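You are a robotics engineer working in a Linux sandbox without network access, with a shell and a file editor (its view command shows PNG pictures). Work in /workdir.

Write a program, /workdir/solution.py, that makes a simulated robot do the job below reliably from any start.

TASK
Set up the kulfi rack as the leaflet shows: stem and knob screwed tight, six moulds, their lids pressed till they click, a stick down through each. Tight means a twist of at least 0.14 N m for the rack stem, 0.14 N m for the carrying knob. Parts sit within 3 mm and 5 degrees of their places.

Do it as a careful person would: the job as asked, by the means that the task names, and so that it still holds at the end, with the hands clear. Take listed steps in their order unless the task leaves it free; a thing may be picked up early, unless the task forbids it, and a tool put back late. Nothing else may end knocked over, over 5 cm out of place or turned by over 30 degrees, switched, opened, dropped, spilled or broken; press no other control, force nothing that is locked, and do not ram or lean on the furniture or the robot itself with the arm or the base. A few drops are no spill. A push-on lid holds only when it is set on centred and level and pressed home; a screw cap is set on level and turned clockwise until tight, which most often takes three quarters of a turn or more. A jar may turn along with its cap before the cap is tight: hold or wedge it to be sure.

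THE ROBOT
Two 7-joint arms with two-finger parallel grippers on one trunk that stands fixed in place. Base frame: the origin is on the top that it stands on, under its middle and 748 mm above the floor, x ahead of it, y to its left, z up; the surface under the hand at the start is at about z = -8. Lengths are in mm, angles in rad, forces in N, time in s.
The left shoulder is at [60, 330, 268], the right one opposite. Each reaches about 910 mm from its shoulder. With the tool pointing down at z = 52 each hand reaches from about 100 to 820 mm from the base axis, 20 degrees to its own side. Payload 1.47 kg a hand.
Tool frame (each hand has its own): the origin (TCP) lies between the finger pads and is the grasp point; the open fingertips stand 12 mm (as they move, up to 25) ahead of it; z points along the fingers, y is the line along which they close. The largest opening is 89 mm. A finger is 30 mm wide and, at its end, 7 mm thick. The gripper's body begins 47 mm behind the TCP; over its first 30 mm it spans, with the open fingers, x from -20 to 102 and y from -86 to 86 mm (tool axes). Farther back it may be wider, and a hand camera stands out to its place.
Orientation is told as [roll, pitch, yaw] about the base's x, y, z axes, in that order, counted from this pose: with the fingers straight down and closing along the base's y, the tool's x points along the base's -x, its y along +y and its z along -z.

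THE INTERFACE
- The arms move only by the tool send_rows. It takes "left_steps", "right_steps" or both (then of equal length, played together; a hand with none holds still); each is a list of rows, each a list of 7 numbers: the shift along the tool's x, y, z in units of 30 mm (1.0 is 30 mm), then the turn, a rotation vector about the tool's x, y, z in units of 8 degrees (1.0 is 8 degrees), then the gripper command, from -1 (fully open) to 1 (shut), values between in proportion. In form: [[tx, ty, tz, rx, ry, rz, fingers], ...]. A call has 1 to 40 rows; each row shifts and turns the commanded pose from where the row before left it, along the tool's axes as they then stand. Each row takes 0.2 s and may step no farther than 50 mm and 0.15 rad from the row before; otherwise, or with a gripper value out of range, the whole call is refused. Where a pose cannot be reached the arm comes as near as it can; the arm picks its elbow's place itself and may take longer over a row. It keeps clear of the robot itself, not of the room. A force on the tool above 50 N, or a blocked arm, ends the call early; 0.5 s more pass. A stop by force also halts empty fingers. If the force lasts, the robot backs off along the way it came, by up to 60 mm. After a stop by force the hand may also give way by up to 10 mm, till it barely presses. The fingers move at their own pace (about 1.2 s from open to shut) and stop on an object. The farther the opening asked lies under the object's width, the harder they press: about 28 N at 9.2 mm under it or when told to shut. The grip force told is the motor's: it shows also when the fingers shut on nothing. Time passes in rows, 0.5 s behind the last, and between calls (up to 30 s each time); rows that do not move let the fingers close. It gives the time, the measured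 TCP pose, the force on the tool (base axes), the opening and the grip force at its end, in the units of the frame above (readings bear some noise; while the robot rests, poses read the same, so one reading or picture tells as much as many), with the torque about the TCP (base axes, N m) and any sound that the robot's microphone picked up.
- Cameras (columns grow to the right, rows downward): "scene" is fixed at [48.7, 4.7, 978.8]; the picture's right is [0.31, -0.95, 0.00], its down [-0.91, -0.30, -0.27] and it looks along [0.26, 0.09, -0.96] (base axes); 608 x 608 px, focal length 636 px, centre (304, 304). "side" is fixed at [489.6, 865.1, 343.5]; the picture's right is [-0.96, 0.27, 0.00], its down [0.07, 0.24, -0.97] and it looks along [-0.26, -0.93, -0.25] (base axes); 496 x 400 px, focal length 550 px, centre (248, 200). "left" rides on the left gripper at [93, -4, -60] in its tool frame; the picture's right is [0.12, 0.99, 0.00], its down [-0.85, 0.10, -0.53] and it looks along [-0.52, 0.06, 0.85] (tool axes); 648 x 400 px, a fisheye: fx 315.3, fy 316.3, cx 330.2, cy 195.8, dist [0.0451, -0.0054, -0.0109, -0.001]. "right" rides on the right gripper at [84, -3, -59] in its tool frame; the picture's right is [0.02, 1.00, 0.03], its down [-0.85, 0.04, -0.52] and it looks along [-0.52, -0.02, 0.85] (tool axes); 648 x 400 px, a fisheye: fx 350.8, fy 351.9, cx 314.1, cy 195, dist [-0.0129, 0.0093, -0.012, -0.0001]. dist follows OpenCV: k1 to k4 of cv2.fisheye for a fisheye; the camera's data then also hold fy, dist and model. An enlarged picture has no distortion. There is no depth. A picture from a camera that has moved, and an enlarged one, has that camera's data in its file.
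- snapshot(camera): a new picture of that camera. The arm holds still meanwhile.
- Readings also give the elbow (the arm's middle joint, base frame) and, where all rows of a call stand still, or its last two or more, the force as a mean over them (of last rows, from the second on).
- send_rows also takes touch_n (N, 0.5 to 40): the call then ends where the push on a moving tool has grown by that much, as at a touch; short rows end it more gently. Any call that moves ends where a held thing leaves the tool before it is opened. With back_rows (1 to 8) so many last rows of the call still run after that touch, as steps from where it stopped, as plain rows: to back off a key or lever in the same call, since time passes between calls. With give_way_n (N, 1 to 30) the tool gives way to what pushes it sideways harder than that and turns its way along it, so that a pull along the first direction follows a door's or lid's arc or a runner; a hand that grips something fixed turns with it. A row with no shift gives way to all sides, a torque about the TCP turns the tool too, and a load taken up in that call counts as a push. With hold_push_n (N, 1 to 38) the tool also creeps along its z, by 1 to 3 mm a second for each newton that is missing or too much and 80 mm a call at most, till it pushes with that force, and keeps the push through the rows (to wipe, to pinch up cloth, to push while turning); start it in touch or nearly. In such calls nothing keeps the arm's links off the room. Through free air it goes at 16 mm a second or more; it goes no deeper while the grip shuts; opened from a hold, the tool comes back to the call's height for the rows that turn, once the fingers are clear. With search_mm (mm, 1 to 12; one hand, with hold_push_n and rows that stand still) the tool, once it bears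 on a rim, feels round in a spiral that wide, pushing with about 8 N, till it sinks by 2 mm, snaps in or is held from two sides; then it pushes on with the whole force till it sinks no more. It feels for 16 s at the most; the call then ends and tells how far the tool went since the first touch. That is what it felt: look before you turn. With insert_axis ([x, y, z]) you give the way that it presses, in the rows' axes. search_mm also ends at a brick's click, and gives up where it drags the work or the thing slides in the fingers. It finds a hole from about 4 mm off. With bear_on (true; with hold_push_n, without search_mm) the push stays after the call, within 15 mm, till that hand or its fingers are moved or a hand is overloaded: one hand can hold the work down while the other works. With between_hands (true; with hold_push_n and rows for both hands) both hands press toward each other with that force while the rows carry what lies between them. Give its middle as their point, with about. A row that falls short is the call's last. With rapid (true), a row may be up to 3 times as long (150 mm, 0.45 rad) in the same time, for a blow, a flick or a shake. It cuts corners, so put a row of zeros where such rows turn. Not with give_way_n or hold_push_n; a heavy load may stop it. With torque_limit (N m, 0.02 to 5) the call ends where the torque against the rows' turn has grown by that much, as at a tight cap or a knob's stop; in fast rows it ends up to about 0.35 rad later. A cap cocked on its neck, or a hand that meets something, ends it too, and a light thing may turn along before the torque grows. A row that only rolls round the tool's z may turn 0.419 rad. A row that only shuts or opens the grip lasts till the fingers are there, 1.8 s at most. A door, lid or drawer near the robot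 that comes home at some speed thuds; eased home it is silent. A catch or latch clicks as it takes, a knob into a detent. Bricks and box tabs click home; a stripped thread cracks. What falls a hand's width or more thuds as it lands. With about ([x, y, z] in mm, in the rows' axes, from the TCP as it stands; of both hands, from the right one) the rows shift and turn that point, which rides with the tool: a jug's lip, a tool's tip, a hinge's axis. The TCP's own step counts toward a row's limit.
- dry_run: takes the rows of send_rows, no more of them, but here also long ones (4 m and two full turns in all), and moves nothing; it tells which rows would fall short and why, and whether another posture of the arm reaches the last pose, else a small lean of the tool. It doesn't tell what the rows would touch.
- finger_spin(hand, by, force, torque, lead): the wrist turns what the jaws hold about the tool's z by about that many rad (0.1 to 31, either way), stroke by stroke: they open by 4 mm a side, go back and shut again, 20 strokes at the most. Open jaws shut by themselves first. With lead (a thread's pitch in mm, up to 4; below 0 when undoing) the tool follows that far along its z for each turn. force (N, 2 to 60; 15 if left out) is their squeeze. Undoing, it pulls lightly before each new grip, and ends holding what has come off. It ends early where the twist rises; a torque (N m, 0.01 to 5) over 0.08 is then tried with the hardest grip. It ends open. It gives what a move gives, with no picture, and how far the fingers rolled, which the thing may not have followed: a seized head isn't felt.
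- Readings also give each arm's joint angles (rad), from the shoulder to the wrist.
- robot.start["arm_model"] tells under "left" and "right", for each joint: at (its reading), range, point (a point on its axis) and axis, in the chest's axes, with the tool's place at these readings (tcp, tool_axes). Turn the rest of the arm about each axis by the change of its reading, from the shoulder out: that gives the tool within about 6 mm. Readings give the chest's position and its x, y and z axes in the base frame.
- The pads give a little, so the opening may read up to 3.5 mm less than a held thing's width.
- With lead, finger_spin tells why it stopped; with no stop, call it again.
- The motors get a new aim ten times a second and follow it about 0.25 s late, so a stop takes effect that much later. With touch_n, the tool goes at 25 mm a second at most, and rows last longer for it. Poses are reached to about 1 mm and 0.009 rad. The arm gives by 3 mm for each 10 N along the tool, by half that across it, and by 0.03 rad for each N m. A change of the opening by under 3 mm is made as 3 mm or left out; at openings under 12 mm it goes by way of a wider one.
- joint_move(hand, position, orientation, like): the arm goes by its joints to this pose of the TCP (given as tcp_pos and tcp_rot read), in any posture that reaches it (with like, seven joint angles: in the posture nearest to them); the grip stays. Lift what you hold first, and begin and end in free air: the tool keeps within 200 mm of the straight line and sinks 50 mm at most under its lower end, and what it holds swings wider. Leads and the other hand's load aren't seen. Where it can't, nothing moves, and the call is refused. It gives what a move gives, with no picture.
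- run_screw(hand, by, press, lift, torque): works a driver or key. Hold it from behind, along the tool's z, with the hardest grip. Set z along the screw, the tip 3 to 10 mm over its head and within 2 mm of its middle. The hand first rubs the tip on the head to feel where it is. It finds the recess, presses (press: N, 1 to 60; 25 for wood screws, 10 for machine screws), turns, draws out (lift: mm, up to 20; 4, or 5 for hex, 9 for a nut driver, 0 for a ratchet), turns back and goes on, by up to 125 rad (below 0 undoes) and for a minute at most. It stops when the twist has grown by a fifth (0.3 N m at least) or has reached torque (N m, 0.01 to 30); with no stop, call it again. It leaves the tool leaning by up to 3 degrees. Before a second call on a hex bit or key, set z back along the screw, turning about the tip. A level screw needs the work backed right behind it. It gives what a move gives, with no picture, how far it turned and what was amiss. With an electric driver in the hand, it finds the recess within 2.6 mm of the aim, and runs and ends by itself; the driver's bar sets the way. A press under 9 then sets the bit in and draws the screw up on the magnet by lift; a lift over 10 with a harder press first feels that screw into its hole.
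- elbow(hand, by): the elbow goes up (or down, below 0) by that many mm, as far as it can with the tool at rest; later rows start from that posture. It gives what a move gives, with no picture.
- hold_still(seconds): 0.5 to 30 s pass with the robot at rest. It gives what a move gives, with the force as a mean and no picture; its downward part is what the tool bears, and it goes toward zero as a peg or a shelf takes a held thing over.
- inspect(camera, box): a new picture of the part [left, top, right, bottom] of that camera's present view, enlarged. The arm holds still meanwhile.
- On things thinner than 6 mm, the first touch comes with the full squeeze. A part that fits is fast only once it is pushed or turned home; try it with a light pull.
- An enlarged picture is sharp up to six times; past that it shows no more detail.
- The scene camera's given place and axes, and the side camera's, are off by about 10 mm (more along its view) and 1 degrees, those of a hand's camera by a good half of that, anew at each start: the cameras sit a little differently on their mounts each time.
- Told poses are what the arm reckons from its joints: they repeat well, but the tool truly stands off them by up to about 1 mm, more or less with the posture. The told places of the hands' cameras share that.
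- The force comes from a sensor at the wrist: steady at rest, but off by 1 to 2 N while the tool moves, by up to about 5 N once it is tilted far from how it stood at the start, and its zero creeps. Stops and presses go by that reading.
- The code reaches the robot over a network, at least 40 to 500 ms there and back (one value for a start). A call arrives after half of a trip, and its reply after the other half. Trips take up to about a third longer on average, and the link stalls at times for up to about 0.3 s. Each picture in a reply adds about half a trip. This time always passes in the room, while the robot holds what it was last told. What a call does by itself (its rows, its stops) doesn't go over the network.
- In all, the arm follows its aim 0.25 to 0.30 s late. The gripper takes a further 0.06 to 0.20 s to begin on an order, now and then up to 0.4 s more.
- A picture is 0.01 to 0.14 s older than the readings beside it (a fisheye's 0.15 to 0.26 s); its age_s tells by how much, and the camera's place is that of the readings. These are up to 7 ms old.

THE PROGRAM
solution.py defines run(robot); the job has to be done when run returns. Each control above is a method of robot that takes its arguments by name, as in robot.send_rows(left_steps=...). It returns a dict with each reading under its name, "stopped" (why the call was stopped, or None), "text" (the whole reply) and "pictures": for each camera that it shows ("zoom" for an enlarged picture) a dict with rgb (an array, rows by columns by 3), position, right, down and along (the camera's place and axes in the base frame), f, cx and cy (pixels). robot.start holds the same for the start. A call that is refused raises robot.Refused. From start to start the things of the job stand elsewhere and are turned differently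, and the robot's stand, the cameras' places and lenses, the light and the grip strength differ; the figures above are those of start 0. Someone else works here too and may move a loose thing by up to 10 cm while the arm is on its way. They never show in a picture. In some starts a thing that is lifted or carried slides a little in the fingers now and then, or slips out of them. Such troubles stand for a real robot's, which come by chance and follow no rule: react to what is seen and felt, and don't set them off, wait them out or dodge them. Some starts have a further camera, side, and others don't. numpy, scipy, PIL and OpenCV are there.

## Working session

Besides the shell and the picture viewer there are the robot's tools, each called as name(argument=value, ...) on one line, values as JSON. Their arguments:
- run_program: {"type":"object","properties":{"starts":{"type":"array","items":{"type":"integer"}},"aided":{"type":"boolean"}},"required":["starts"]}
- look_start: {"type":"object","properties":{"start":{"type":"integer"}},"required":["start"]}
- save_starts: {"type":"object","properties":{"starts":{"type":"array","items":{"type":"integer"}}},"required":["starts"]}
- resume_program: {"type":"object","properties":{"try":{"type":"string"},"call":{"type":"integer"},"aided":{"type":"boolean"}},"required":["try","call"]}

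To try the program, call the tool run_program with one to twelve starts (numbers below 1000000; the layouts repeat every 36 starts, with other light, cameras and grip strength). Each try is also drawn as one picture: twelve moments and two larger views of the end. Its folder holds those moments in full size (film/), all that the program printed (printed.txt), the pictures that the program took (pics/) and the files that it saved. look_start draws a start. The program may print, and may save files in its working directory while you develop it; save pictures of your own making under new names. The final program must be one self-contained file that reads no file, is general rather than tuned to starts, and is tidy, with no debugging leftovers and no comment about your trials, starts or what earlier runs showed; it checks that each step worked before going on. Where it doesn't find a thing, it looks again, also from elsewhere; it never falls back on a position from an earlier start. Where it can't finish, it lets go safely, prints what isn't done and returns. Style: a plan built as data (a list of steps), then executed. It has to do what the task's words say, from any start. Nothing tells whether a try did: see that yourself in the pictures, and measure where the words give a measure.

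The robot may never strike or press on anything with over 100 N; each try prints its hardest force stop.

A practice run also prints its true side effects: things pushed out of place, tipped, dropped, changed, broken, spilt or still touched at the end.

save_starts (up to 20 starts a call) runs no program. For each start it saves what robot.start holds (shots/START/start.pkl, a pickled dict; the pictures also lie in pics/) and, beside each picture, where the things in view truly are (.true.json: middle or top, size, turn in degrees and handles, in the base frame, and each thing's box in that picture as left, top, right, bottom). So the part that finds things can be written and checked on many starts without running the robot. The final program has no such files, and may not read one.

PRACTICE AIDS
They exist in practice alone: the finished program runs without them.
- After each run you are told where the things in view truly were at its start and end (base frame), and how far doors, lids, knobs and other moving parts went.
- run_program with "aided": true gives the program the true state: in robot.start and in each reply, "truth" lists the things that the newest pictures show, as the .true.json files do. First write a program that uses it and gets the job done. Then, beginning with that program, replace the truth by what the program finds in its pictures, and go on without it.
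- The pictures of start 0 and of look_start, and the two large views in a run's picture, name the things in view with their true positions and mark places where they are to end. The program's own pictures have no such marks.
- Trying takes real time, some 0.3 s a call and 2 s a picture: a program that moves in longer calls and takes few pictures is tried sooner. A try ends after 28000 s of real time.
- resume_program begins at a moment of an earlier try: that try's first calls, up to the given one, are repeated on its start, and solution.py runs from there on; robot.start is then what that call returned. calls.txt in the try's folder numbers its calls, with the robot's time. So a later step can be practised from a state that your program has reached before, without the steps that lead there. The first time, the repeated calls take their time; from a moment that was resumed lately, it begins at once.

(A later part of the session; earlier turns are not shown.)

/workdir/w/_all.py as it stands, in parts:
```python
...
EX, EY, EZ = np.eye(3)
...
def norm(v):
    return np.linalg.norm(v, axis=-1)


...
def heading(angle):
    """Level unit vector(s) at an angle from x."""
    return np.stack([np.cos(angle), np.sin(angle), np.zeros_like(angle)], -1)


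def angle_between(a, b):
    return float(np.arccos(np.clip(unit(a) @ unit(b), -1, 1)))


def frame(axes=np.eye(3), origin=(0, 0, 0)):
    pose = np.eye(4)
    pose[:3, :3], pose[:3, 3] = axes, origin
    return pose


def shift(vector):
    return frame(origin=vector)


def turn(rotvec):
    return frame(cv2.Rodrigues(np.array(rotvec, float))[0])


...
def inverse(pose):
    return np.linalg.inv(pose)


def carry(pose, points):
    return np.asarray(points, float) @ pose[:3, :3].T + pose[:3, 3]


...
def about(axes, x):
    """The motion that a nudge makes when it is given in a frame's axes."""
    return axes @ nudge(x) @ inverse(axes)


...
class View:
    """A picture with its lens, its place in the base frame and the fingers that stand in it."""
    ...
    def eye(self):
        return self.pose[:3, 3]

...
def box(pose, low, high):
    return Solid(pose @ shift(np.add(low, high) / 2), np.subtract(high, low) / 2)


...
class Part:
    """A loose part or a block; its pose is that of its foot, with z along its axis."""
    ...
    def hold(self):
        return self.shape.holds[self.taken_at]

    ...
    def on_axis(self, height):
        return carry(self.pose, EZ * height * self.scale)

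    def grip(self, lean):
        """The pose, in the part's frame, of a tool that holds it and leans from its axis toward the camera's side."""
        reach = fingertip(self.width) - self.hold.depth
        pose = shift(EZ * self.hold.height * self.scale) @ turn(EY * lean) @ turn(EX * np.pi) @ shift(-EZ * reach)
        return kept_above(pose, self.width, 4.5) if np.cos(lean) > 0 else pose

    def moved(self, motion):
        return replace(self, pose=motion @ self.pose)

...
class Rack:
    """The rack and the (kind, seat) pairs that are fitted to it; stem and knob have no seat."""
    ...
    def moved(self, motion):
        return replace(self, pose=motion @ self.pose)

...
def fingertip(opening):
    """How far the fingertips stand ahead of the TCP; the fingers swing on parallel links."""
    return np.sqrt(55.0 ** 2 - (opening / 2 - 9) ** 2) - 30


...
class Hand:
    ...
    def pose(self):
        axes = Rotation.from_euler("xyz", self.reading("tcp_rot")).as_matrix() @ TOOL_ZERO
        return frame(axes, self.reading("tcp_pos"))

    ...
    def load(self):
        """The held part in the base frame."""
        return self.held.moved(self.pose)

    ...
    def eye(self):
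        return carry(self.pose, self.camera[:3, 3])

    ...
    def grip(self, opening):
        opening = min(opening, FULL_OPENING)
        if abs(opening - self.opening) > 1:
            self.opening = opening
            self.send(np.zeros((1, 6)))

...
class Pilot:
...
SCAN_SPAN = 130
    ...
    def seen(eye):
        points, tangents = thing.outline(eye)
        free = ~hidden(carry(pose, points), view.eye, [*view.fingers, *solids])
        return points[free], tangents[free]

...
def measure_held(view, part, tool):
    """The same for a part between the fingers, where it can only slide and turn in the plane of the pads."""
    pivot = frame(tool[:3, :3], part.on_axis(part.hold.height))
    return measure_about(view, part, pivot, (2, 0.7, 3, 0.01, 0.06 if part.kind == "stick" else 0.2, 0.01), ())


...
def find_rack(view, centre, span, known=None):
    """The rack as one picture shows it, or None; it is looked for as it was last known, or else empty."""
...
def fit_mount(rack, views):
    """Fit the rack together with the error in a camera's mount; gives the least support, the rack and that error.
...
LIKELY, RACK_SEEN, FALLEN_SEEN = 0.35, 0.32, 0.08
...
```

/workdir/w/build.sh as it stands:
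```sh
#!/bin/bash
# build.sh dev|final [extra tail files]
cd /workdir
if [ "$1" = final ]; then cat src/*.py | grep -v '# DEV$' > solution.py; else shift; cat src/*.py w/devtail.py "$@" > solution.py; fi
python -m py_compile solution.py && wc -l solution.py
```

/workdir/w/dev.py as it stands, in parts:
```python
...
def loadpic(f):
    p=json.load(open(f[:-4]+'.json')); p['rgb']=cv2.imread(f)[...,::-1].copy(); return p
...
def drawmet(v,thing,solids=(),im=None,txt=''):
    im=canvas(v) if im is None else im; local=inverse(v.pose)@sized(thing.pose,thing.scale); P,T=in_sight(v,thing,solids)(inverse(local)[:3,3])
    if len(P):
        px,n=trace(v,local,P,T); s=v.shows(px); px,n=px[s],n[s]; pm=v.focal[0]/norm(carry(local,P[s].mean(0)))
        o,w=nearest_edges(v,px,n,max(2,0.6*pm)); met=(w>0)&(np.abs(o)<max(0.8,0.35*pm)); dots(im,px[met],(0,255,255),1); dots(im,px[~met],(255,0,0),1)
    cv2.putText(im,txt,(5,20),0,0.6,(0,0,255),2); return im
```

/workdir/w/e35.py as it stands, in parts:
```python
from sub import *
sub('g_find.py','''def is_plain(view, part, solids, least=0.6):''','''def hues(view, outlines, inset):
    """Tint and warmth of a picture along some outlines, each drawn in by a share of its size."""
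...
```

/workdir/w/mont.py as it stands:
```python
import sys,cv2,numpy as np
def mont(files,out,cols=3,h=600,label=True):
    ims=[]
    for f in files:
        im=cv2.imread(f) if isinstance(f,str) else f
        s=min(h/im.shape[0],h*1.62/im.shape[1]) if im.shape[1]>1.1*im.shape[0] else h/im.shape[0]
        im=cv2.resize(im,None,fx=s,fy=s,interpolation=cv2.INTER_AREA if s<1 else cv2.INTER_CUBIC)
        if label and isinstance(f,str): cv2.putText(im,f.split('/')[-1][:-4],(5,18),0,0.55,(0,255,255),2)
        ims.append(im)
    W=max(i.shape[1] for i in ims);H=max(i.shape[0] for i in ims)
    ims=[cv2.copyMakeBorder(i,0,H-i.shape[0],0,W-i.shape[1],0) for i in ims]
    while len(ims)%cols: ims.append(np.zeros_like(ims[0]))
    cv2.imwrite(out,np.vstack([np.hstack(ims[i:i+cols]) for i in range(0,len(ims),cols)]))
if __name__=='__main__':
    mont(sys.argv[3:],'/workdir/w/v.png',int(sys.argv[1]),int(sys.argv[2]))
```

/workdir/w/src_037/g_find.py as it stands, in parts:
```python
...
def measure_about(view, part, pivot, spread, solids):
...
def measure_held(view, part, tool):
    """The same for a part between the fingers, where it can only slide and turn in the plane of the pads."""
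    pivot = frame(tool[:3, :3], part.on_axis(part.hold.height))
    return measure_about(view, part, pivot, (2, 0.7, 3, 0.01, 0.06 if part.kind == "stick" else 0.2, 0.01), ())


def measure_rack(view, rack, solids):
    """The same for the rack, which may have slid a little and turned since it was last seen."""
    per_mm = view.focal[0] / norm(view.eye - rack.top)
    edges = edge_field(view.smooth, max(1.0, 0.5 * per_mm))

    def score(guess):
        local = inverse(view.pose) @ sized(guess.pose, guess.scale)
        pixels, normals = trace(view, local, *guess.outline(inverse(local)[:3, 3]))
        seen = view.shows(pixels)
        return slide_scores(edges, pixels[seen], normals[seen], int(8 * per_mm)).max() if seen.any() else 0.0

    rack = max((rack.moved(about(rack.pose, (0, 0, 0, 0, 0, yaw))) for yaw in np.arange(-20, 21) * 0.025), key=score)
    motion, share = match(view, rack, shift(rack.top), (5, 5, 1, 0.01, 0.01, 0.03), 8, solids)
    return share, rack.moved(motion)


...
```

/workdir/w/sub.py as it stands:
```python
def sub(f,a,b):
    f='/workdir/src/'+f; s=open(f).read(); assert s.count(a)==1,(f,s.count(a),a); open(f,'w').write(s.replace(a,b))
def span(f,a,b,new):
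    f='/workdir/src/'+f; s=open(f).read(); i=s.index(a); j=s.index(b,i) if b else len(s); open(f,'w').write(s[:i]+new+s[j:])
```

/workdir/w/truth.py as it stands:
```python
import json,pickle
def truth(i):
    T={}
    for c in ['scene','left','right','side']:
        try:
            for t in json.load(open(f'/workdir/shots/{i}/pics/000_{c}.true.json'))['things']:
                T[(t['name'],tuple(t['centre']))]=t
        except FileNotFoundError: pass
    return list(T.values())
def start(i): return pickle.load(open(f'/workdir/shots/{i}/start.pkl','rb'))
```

View /workdir/w/m6.png

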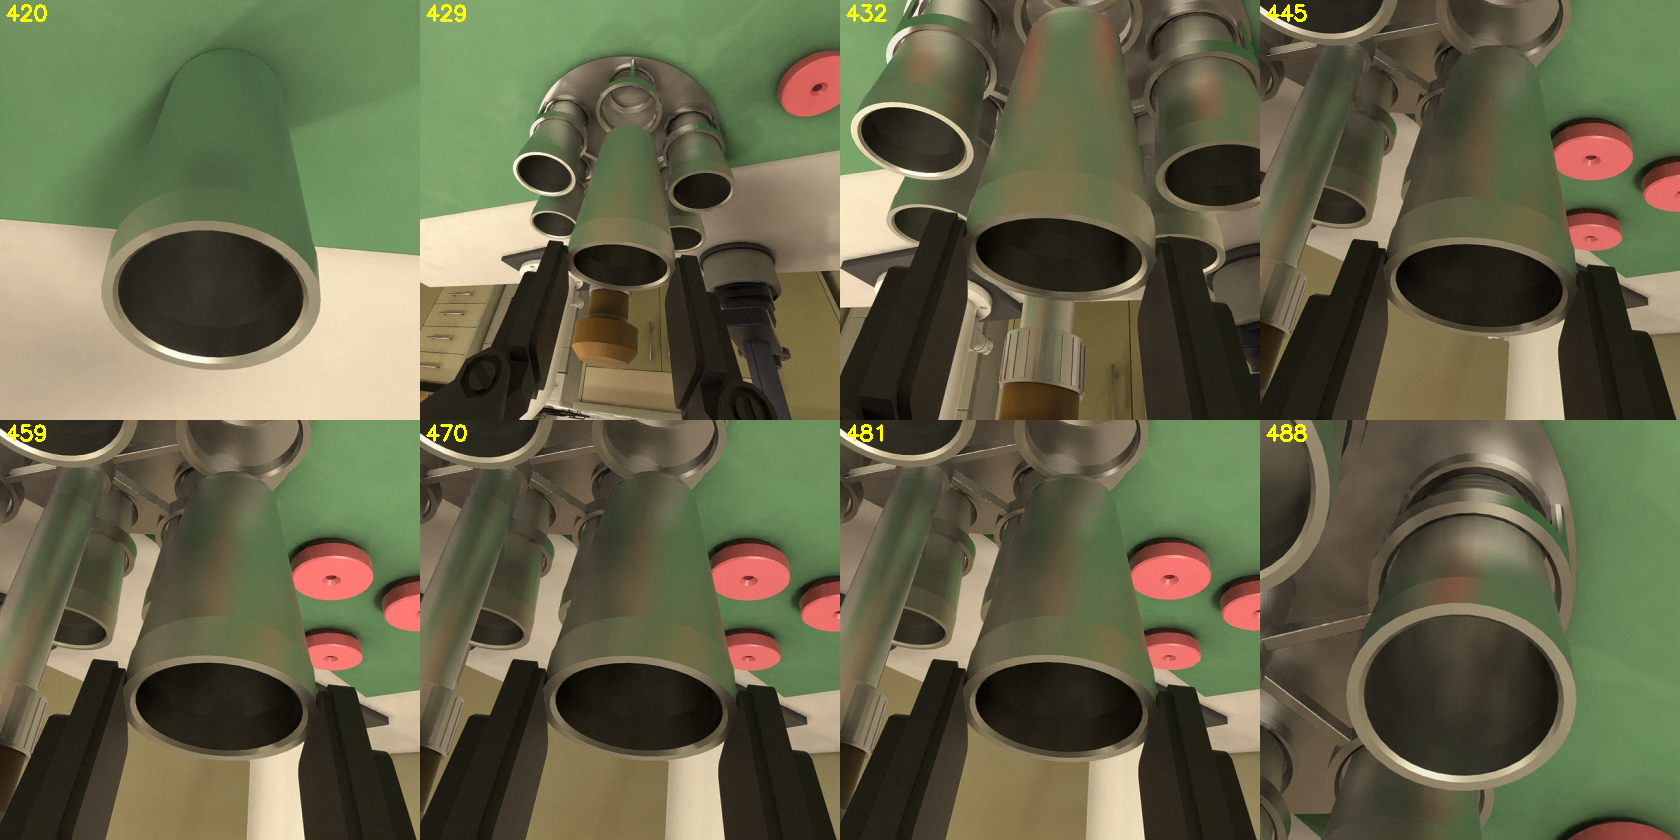

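```bash
cd /workdir/w && cat > t76.py <<'EOF'
from dev import *
import os
D='/workdir/runs/038_start509703/pics/'
if not os.path.exists('c76.pkl'):
    v=View(loadpic(D+'010_left.png')); rack=find_rack(v,np.array([198,58,35.]),SCAN_SPAN)
    views=[View(loadpic(D+'%03d_zoom.png'%n)) for n in (14,18,21,25)]; target=carry(rack.pose,EZ*35)
    for lean in (0*EZ,*(0.06*heading(np.arange(6)*np.pi/3-np.pi/2))):
        share,fitted,corr=fit_mount(Rack(about(shift(target),np.r_[0,0,0,lean])@rack.pose,rack.scale),views)
        if share>0.6: break
    pickle.dump((fitted.scale,corr),open('c76.pkl','wb'))
S,corr=pickle.load(open('c76.pkl','rb'))
if __name__=='__main__':
    print(json.load(open(D+'000_left.json'))); print(open(D+'../calls.txt').read()[:200])
EOF
OMP_NUM_THREADS=1 python t76.py; awk '$1>=383 && $1<=452 {printf "%s %s %s | ", $1,$2,$4}' ../runs/038_start509703/calls.txt
```

```text
[0.79 0.8  0.84 0.83] [199.86  57.89  -0.8 ] [-1.5  -3.4  28.96] 0.989 [-3.76 -3.45  5.5 ] [ 0.24 -0.12 -0.57]
{'position': [260.6, 179.6, 409.0], 'right': [-0.0535, 0.9954, -0.0794], 'down': [0.8623, 0.0862, 0.4991], 'along': [0.5036, -0.0418, -0.8629], 'f': 315.5, 'cx': 315.1, 'cy': 192.6, 'fy': 316.5, 'dist': [0.0179, 0.0153, -0.0085, -0.001], 'model': 'fisheye', 'age_s': 0.2}
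1 0.1 s snapshot
2 3.8 s joint_move
3 6.8 s joint_move
4 6.9 s snapshot
5 17.8 s joint_move
6 18.6 s send_rows
7 19.7 s hold_still
8 19.8 s snapshot
9 23.4 s joint_move
10 24.5 s hold_still
11 24.6 s 
383 612.1 hold_still | 384 612.2 inspect | 385 614.5 send_rows | 386 615.6 hold_still | 387 615.7 inspect | 388 617.3 send_rows | 389 618.1 send_rows | 390 618.9 send_rows | 391 620.0 send_rows | 392 621.0 send_rows | 393 622.3 send_rows | 394 623.4 hold_still | 395 625.6 joint_move | 396 626.7 hold_still | 397 626.8 inspect | 398 629.3 send_rows | 399 630.4 hold_still | 400 630.5 inspect | 401 632.3 send_rows | 402 633.1 send_rows | 403 633.9 send_rows | 404 634.9 send_rows | 405 636.0 send_rows | 406 637.2 send_rows | 407 638.2 hold_still | 408 639.5 joint_move | 409 640.6 hold_still | 410 640.7 inspect | 411 643.1 send_rows | 412 644.2 hold_still | 413 644.2 inspect | 414 646.0 send_rows | 415 647.0 send_rows | 416 648.0 send_rows | 417 649.4 send_rows | 418 650.5 hold_still | 419 651.7 joint_move | 420 652.8 hold_still | 421 652.9 inspect | 422 655.4 send_rows | 423 656.5 hold_still | 424 656.5 inspect | 425 658.4 send_rows | 426 659.4 send_rows | 427 660.4 send_rows | 428 661.6 send_rows | 429 662.7 hold_still | 430 664.0 joint_move | 431 665.1 hold_still | 432 665.2 inspect | 433 668.3 send_rows | 434 669.4 hold_still | 435 669.5 inspect | 436 671.1 send_rows | 437 674.6 send_rows | 438 675.8 send_rows | 439 677.2 send_rows | 440 678.3 hold_still | 441 678.4 inspect | 442 682.9 joint_move | 443 684.2 send_rows | 444 685.4 send_rows | 445 686.5 hold_still | 446 686.5 inspect | 447 688.0 send_rows | 448 690.4 send_rows | 449 692.3 send_rows | 450 693.9 send_rows | 451 696.3 joint_move | 452 697.5 send_rows | 
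```

save_starts(starts=[509703])

```text
shots/509703: start.pkl, pics/000_scene.true.json, pics/000_right.true.json, pics/000_left.true.json, pics/000_side.true.json
```

```bash
cd /workdir/w && cat > t77.py <<'EOF'
from t76 import *
st=pickle.load(open('/workdir/shots/509703/start.pkl','rb')); h=FH(st,'left'); mount=inverse(h.pose)@View(st['pictures']['left']).told
def V(n):
    p=loadpic(D+'%d_zoom.png'%n); tool=View(p).told@inverse(mount); half,tip=22,fingertip(44)
    F=[box(tool@turn(EZ*side),(-15,half,tip-back),(15,half+out,tip-front)) for side in (0,np.pi) for out,back,front in ((8,40,0),(14,40,10),(38,90,40))]
    return View(p,corr,F if n!=420 else ()),tool
def tell(held): return 'top %s lean %.1f'%(held.top,np.degrees(np.arctan2(held.pose[0,2],-held.pose[2,2])))
if __name__=='__main__':
    v,tool=V(420); lean=angle_between(tool[:3,2],-EZ); print('lean',lean,tool[:3,2],tool[:3,0])
    m=Part('mould',np.eye(4),S); held=m.moved(inverse(m.grip(lean))); print(tell(held)); ims=[]
    for n in (432,445,459,470,481):
        v,tool=V(n); sh,seen=measure_held(v,held.moved(tool),tool); new=seen.moved(inverse(tool)); print(n,'tool lean %.1f'%np.degrees(angle_between(tool[:3,2],-EZ)),tool[:3,3],'share %.2f'%sh,tell(new))
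        if sh>LIKELY: held=new
        ims.append(cv2.resize(drawmet(v,seen,txt=str(n)),(600,600),interpolation=cv2.INTER_AREA))
    cv2.imwrite('m6.png',np.hstack([ims[0],ims[1],ims[4]]))
EOF
OMP_NUM_THREADS=1 python t77.py
```

```text
lean 0.2570080051612188 [-0.25  0.04 -0.97] [ 0.95 -0.17 -0.25]
top [-1.26  0.    6.6 ] lean -14.7
432 tool lean 15.6 [346.21  13.21 157.94] share 0.31 top [ 1.93 -0.16  6.22] lean -17.8
445 tool lean 22.4 [347.87  16.55 160.02] share 0.31 top [ 0.89 -0.64  6.25] lean -20.3
459 tool lean 22.5 [347.77  17.04 159.95] share 0.21 top [ 0.3  -0.84  6.21] lean -18.7
470 tool lean 22.5 [349.58  16.55 159.89] share 0.24 top [-0.6  -0.3   5.82] lean -18.3
481 tool lean 22.4 [348.35  17.11 160.9 ] share 0.26 top [-0.75 -0.32  5.59] lean -17.9
```

View /workdir/w/m6.png

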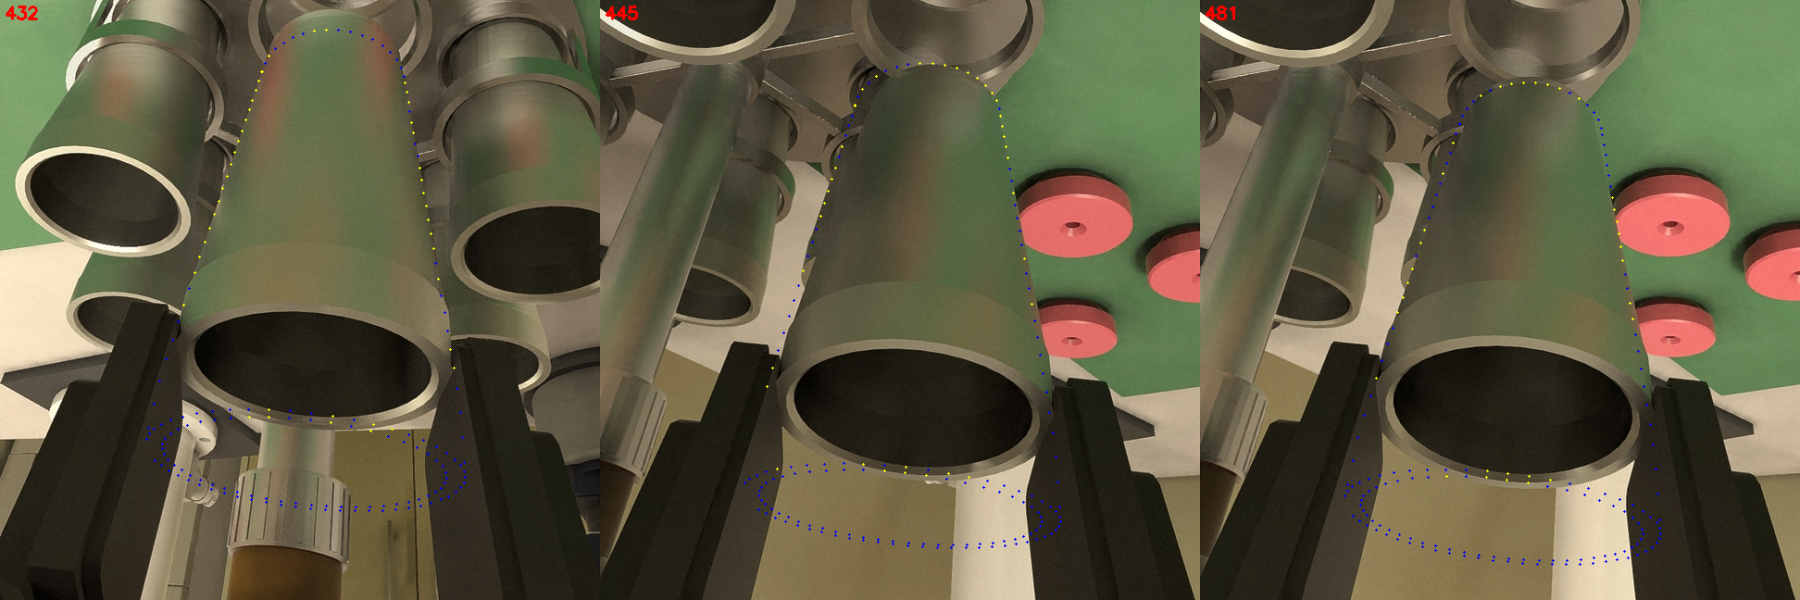

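```bash
cd /workdir/w && grep -h "held foot" ../runs/02[4-9]*/printed.txt ../runs/030*/printed.txt | python -c "
import sys,re,numpy as np
R=np.array([[float(x) for x in re.findall(r'-?\d+\.?\d*',l)] for l in sys.stdin]); print(len(R),np.percentile(R[:,4],(1,5,10,25,50)))
np.set_printoptions(suppress=True); print(R[(np.linalg.norm(R[:,:3],axis=1)>5)|(R[:,4]<0.45)])"
cat > t78.py <<'EOF'
from t77 import *
def wide(view,part,tool,way):
    out=[]
    for slid in (0,7,14):
        sh,seen=measure_held(view,part.moved(shift(slid*way)),tool); out.append((sh,seen))
    return out
if __name__=='__main__':
  m=Part('mould',np.eye(4),S); held=m.moved(inverse(m.grip(0.26)))
  for n in (432,445,459,470,481):
    v,tool=V(n)
    for way in (tool[:3,2],-EZ): print(n,['%.2f %s'%(sh,tell(s.moved(inverse(tool)))) for sh,s in wide(v,held.moved(tool),tool,way)[1:]])
EOF
OMP_NUM_THREADS=1 python t78.py
```

```text
924 [0.6123 0.65   0.68   0.72   0.76  ]
[[ 1.4  -0.7   5.1   0.5   0.83]
 [ 1.2  -0.4  -5.4   2.3   0.66]
 [-0.3  -0.7  -5.9   0.3   0.65]]
432 ['0.83 top [ 3.42  0.12 21.03] lean -15.5', '0.83 top [ 3.37  0.12 21.09] lean -15.5']
432 ['0.82 top [ 3.45  0.12 21.01] lean -15.5', '0.83 top [ 3.44  0.12 21.03] lean -15.5']
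445 ['0.77 top [ 3.38  0.16 20.37] lean -12.3', '0.76 top [ 3.34  0.16 20.41] lean -12.3']
445 ['0.77 top [ 3.43  0.17 20.33] lean -12.3', '0.76 top [ 3.43  0.17 20.33] lean -12.3']
459 ['0.81 top [ 3.38  0.17 20.05] lean -10.5', '0.82 top [ 3.34  0.17 20.09] lean -10.5']
459 ['0.81 top [ 3.42  0.17 20.01] lean -10.5', '0.82 top [ 3.42  0.17 20.01] lean -10.5']
470 ['0.76 top [ 3.38  0.17 19.99] lean -10.5', '0.78 top [ 3.33  0.17 20.04] lean -10.5']
470 ['0.76 top [ 3.42  0.17 19.96] lean -10.5', '0.76 top [ 3.42  0.18 19.96] lean -10.5']
481 ['0.80 top [ 3.35  0.15 19.93] lean -9.7', '0.66 top [ 1.36  0.26 22.56] lean -10.9']
481 ['0.80 top [ 3.39  0.15 19.89] lean -9.7', '0.81 top [ 3.4   0.15 19.89] lean -9.7']
```

```bash
cd /workdir/w && cat > e37.py <<'EOF'
from sub import *
span('g_find.py','    pivot = frame(tool[:3, :3], part.on_axis(part.hold.height))','def measure_rack','''    spread, fits = (2, 0.7, 3, 0.01, 0.06 if part.kind == "stick" else 0.2, 0.01), []
    for slid in (0, -8, -16, 8):
        guess = part.moved(shift(slid * EZ))
        fits.append(measure_about(view, guess, frame(tool[:3, :3], guess.on_axis(part.hold.height)), spread, ()))
        if fits[-1][0] > 0.55:
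            break
    return max(fits, key=lambda fit: fit[0])


''')
EOF
python e37.py && OMP_NUM_THREADS=1 python t77.py && python - <<'EOF'
import glob,re,numpy as np
for d in sorted(glob.glob('/workdir/runs/02[4578]*')+glob.glob('/workdir/runs/030*')):
    t=open(d+'/printed.txt').read(); r=re.findall(r'rests at (-?[\d.]+)|(stroke)|examine (mould).*\n.*rack',t)
    seq=''.join(a+' ' if a else '|' if b else '#' for a,b,c in r); seq=re.sub(r'\|+','| ',seq)
    print(d.split('/')[-1][4:],' | '.join(seq.replace('#','').split('| ')[:2]),end=' ;; ')
EOF
```

```text
lean 0.2570080051612188 [-0.25  0.04 -0.97] [ 0.95 -0.17 -0.25]
top [-1.26  0.    6.6 ] lean -14.7
432 tool lean 15.6 [346.21  13.21 157.94] share 0.82 top [ 3.45  0.12 21.01] lean -15.5
445 tool lean 22.4 [347.87  16.55 160.02] share 0.76 top [ 3.42  0.17 20.35] lean -12.3
459 tool lean 22.5 [347.77  17.04 159.95] share 0.80 top [ 3.41  0.17 20.03] lean -10.5
470 tool lean 22.5 [349.58  16.55 159.89] share 0.76 top [ 3.4   0.18 19.98] lean -10.5
481 tool lean 22.4 [348.35  17.11 160.9 ] share 0.81 top [ 3.38  0.16 19.9 ] lean -9.7
start102 2.7  | 6.2  ;; start104 3.4  | 6.6  ;; start105 3.5  | 6.3  ;; start126 2.4  | 5.4  ;; start76 3.9  | 7.5  ;; start79 2.5  | 5.1  ;; start81 2.5  | 5.9  ;; start84 4.0  | 8.1  ;; start93 11.2 2.4  | 9.3 5.4  ;; start95 3.0  | 5.6  ;; start98 3.2  | 5.8  ;; start99 2.6  | 6.2  ;; start100 2.5  | 5.8  ;; start101 2.6  | 6.1  ;; start103 3.0  | 6.3  ;; start106 3.7  | 6.8  ;; start107 3.4  | 6.7  ;; start135 2.7  | 10.0 10.0 6.5  ;; start162 3.2  | 5.9  ;; start72 3.4  | 6.3  ;; start73 2.9  | 6.3  ;; start74 2.7  | 4.8  ;; start75 2.4  | 5.6  ;; start97 3.3  | 7.2  ;; start112 3.6  | 7.5  ;; start115 2.7  | 9.9 10.0 5.3  ;; start117 2.7  | 5.6  ;; start119 2.5  | 6.1  ;; start120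 3.4  | 8.0  ;; start123 2.2  | 5.4  ;; start129 2.4  | 5.3  ;; start134 2.6  | 5.9  ;; start138 3.1  | 6.8  ;; start140 10.7 3.3  | 6.6  ;; start141 3.2  | 9.9 6.7  ;; start198 2.8  | 5.8  ;; start112 -0.7  ;; start108 3.5  | 6.4  ;; start109 2.8  | 6.1  ;; start113 2.7  | 6.1  ;; start116 3.5  | 5.9  ;; start118 2.5  | 6.6  ;; start122 3.1  | 5.5  ;; start124 3.7  | 6.1  ;; start127 3.1  | 6.3  ;; start131 3.5  | 6.1  ;; start133 3.3  | 7.6  ;; start143 3.5  | 6.9  ;; start148 3.5  | 7.6  ;; 
```

```bash
cd /workdir && w/build.sh final && awk 'length>120{print FILENAME": "FNR}' solution.py; grep -c "DEV\|dev_\|truth" solution.py; diff solution.py w/final_037.py; cp solution.py w/final_039.py; cp -r src w/src_039; python - <<'EOF'
import random,glob
random.seed(39); used={int(d.split('start')[1]) for d in glob.glob('runs/*_start*')}
out=[random.randrange(100,27000)*36+k for k in (6,8,10,12,14,19,20,23,27,29,32)]
print([509703]+out, [n for n in out if n in used])
EOF
```

```text
2314 solution.py
0
1469,1475c1469,1470
<     spread, fits = (2, 0.7, 3, 0.01, 0.06 if part.kind == "stick" else 0.2, 0.01), []
<     for slid in (0, -8, -16, 8):
<         guess = part.moved(shift(slid * EZ))
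<         fits.append(measure_about(view, guess, frame(tool[:3, :3], guess.on_axis(part.hold.height)), spread, ()))
<         if fits[-1][0] > 0.55:
<             break
<     return max(fits, key=lambda fit: fit[0])
---
>     pivot = frame(tool[:3, :3], part.on_axis(part.hold.height))
>     return measure_about(view, part, pivot, (2, 0.7, 3, 0.01, 0.06 if part.kind == "stick" else 0.2, 0.01), ())
[509703, 251142, 309896, 458218, 34176, 233690, 263755, 470288, 863375, 667359, 9893, 765428] []
```

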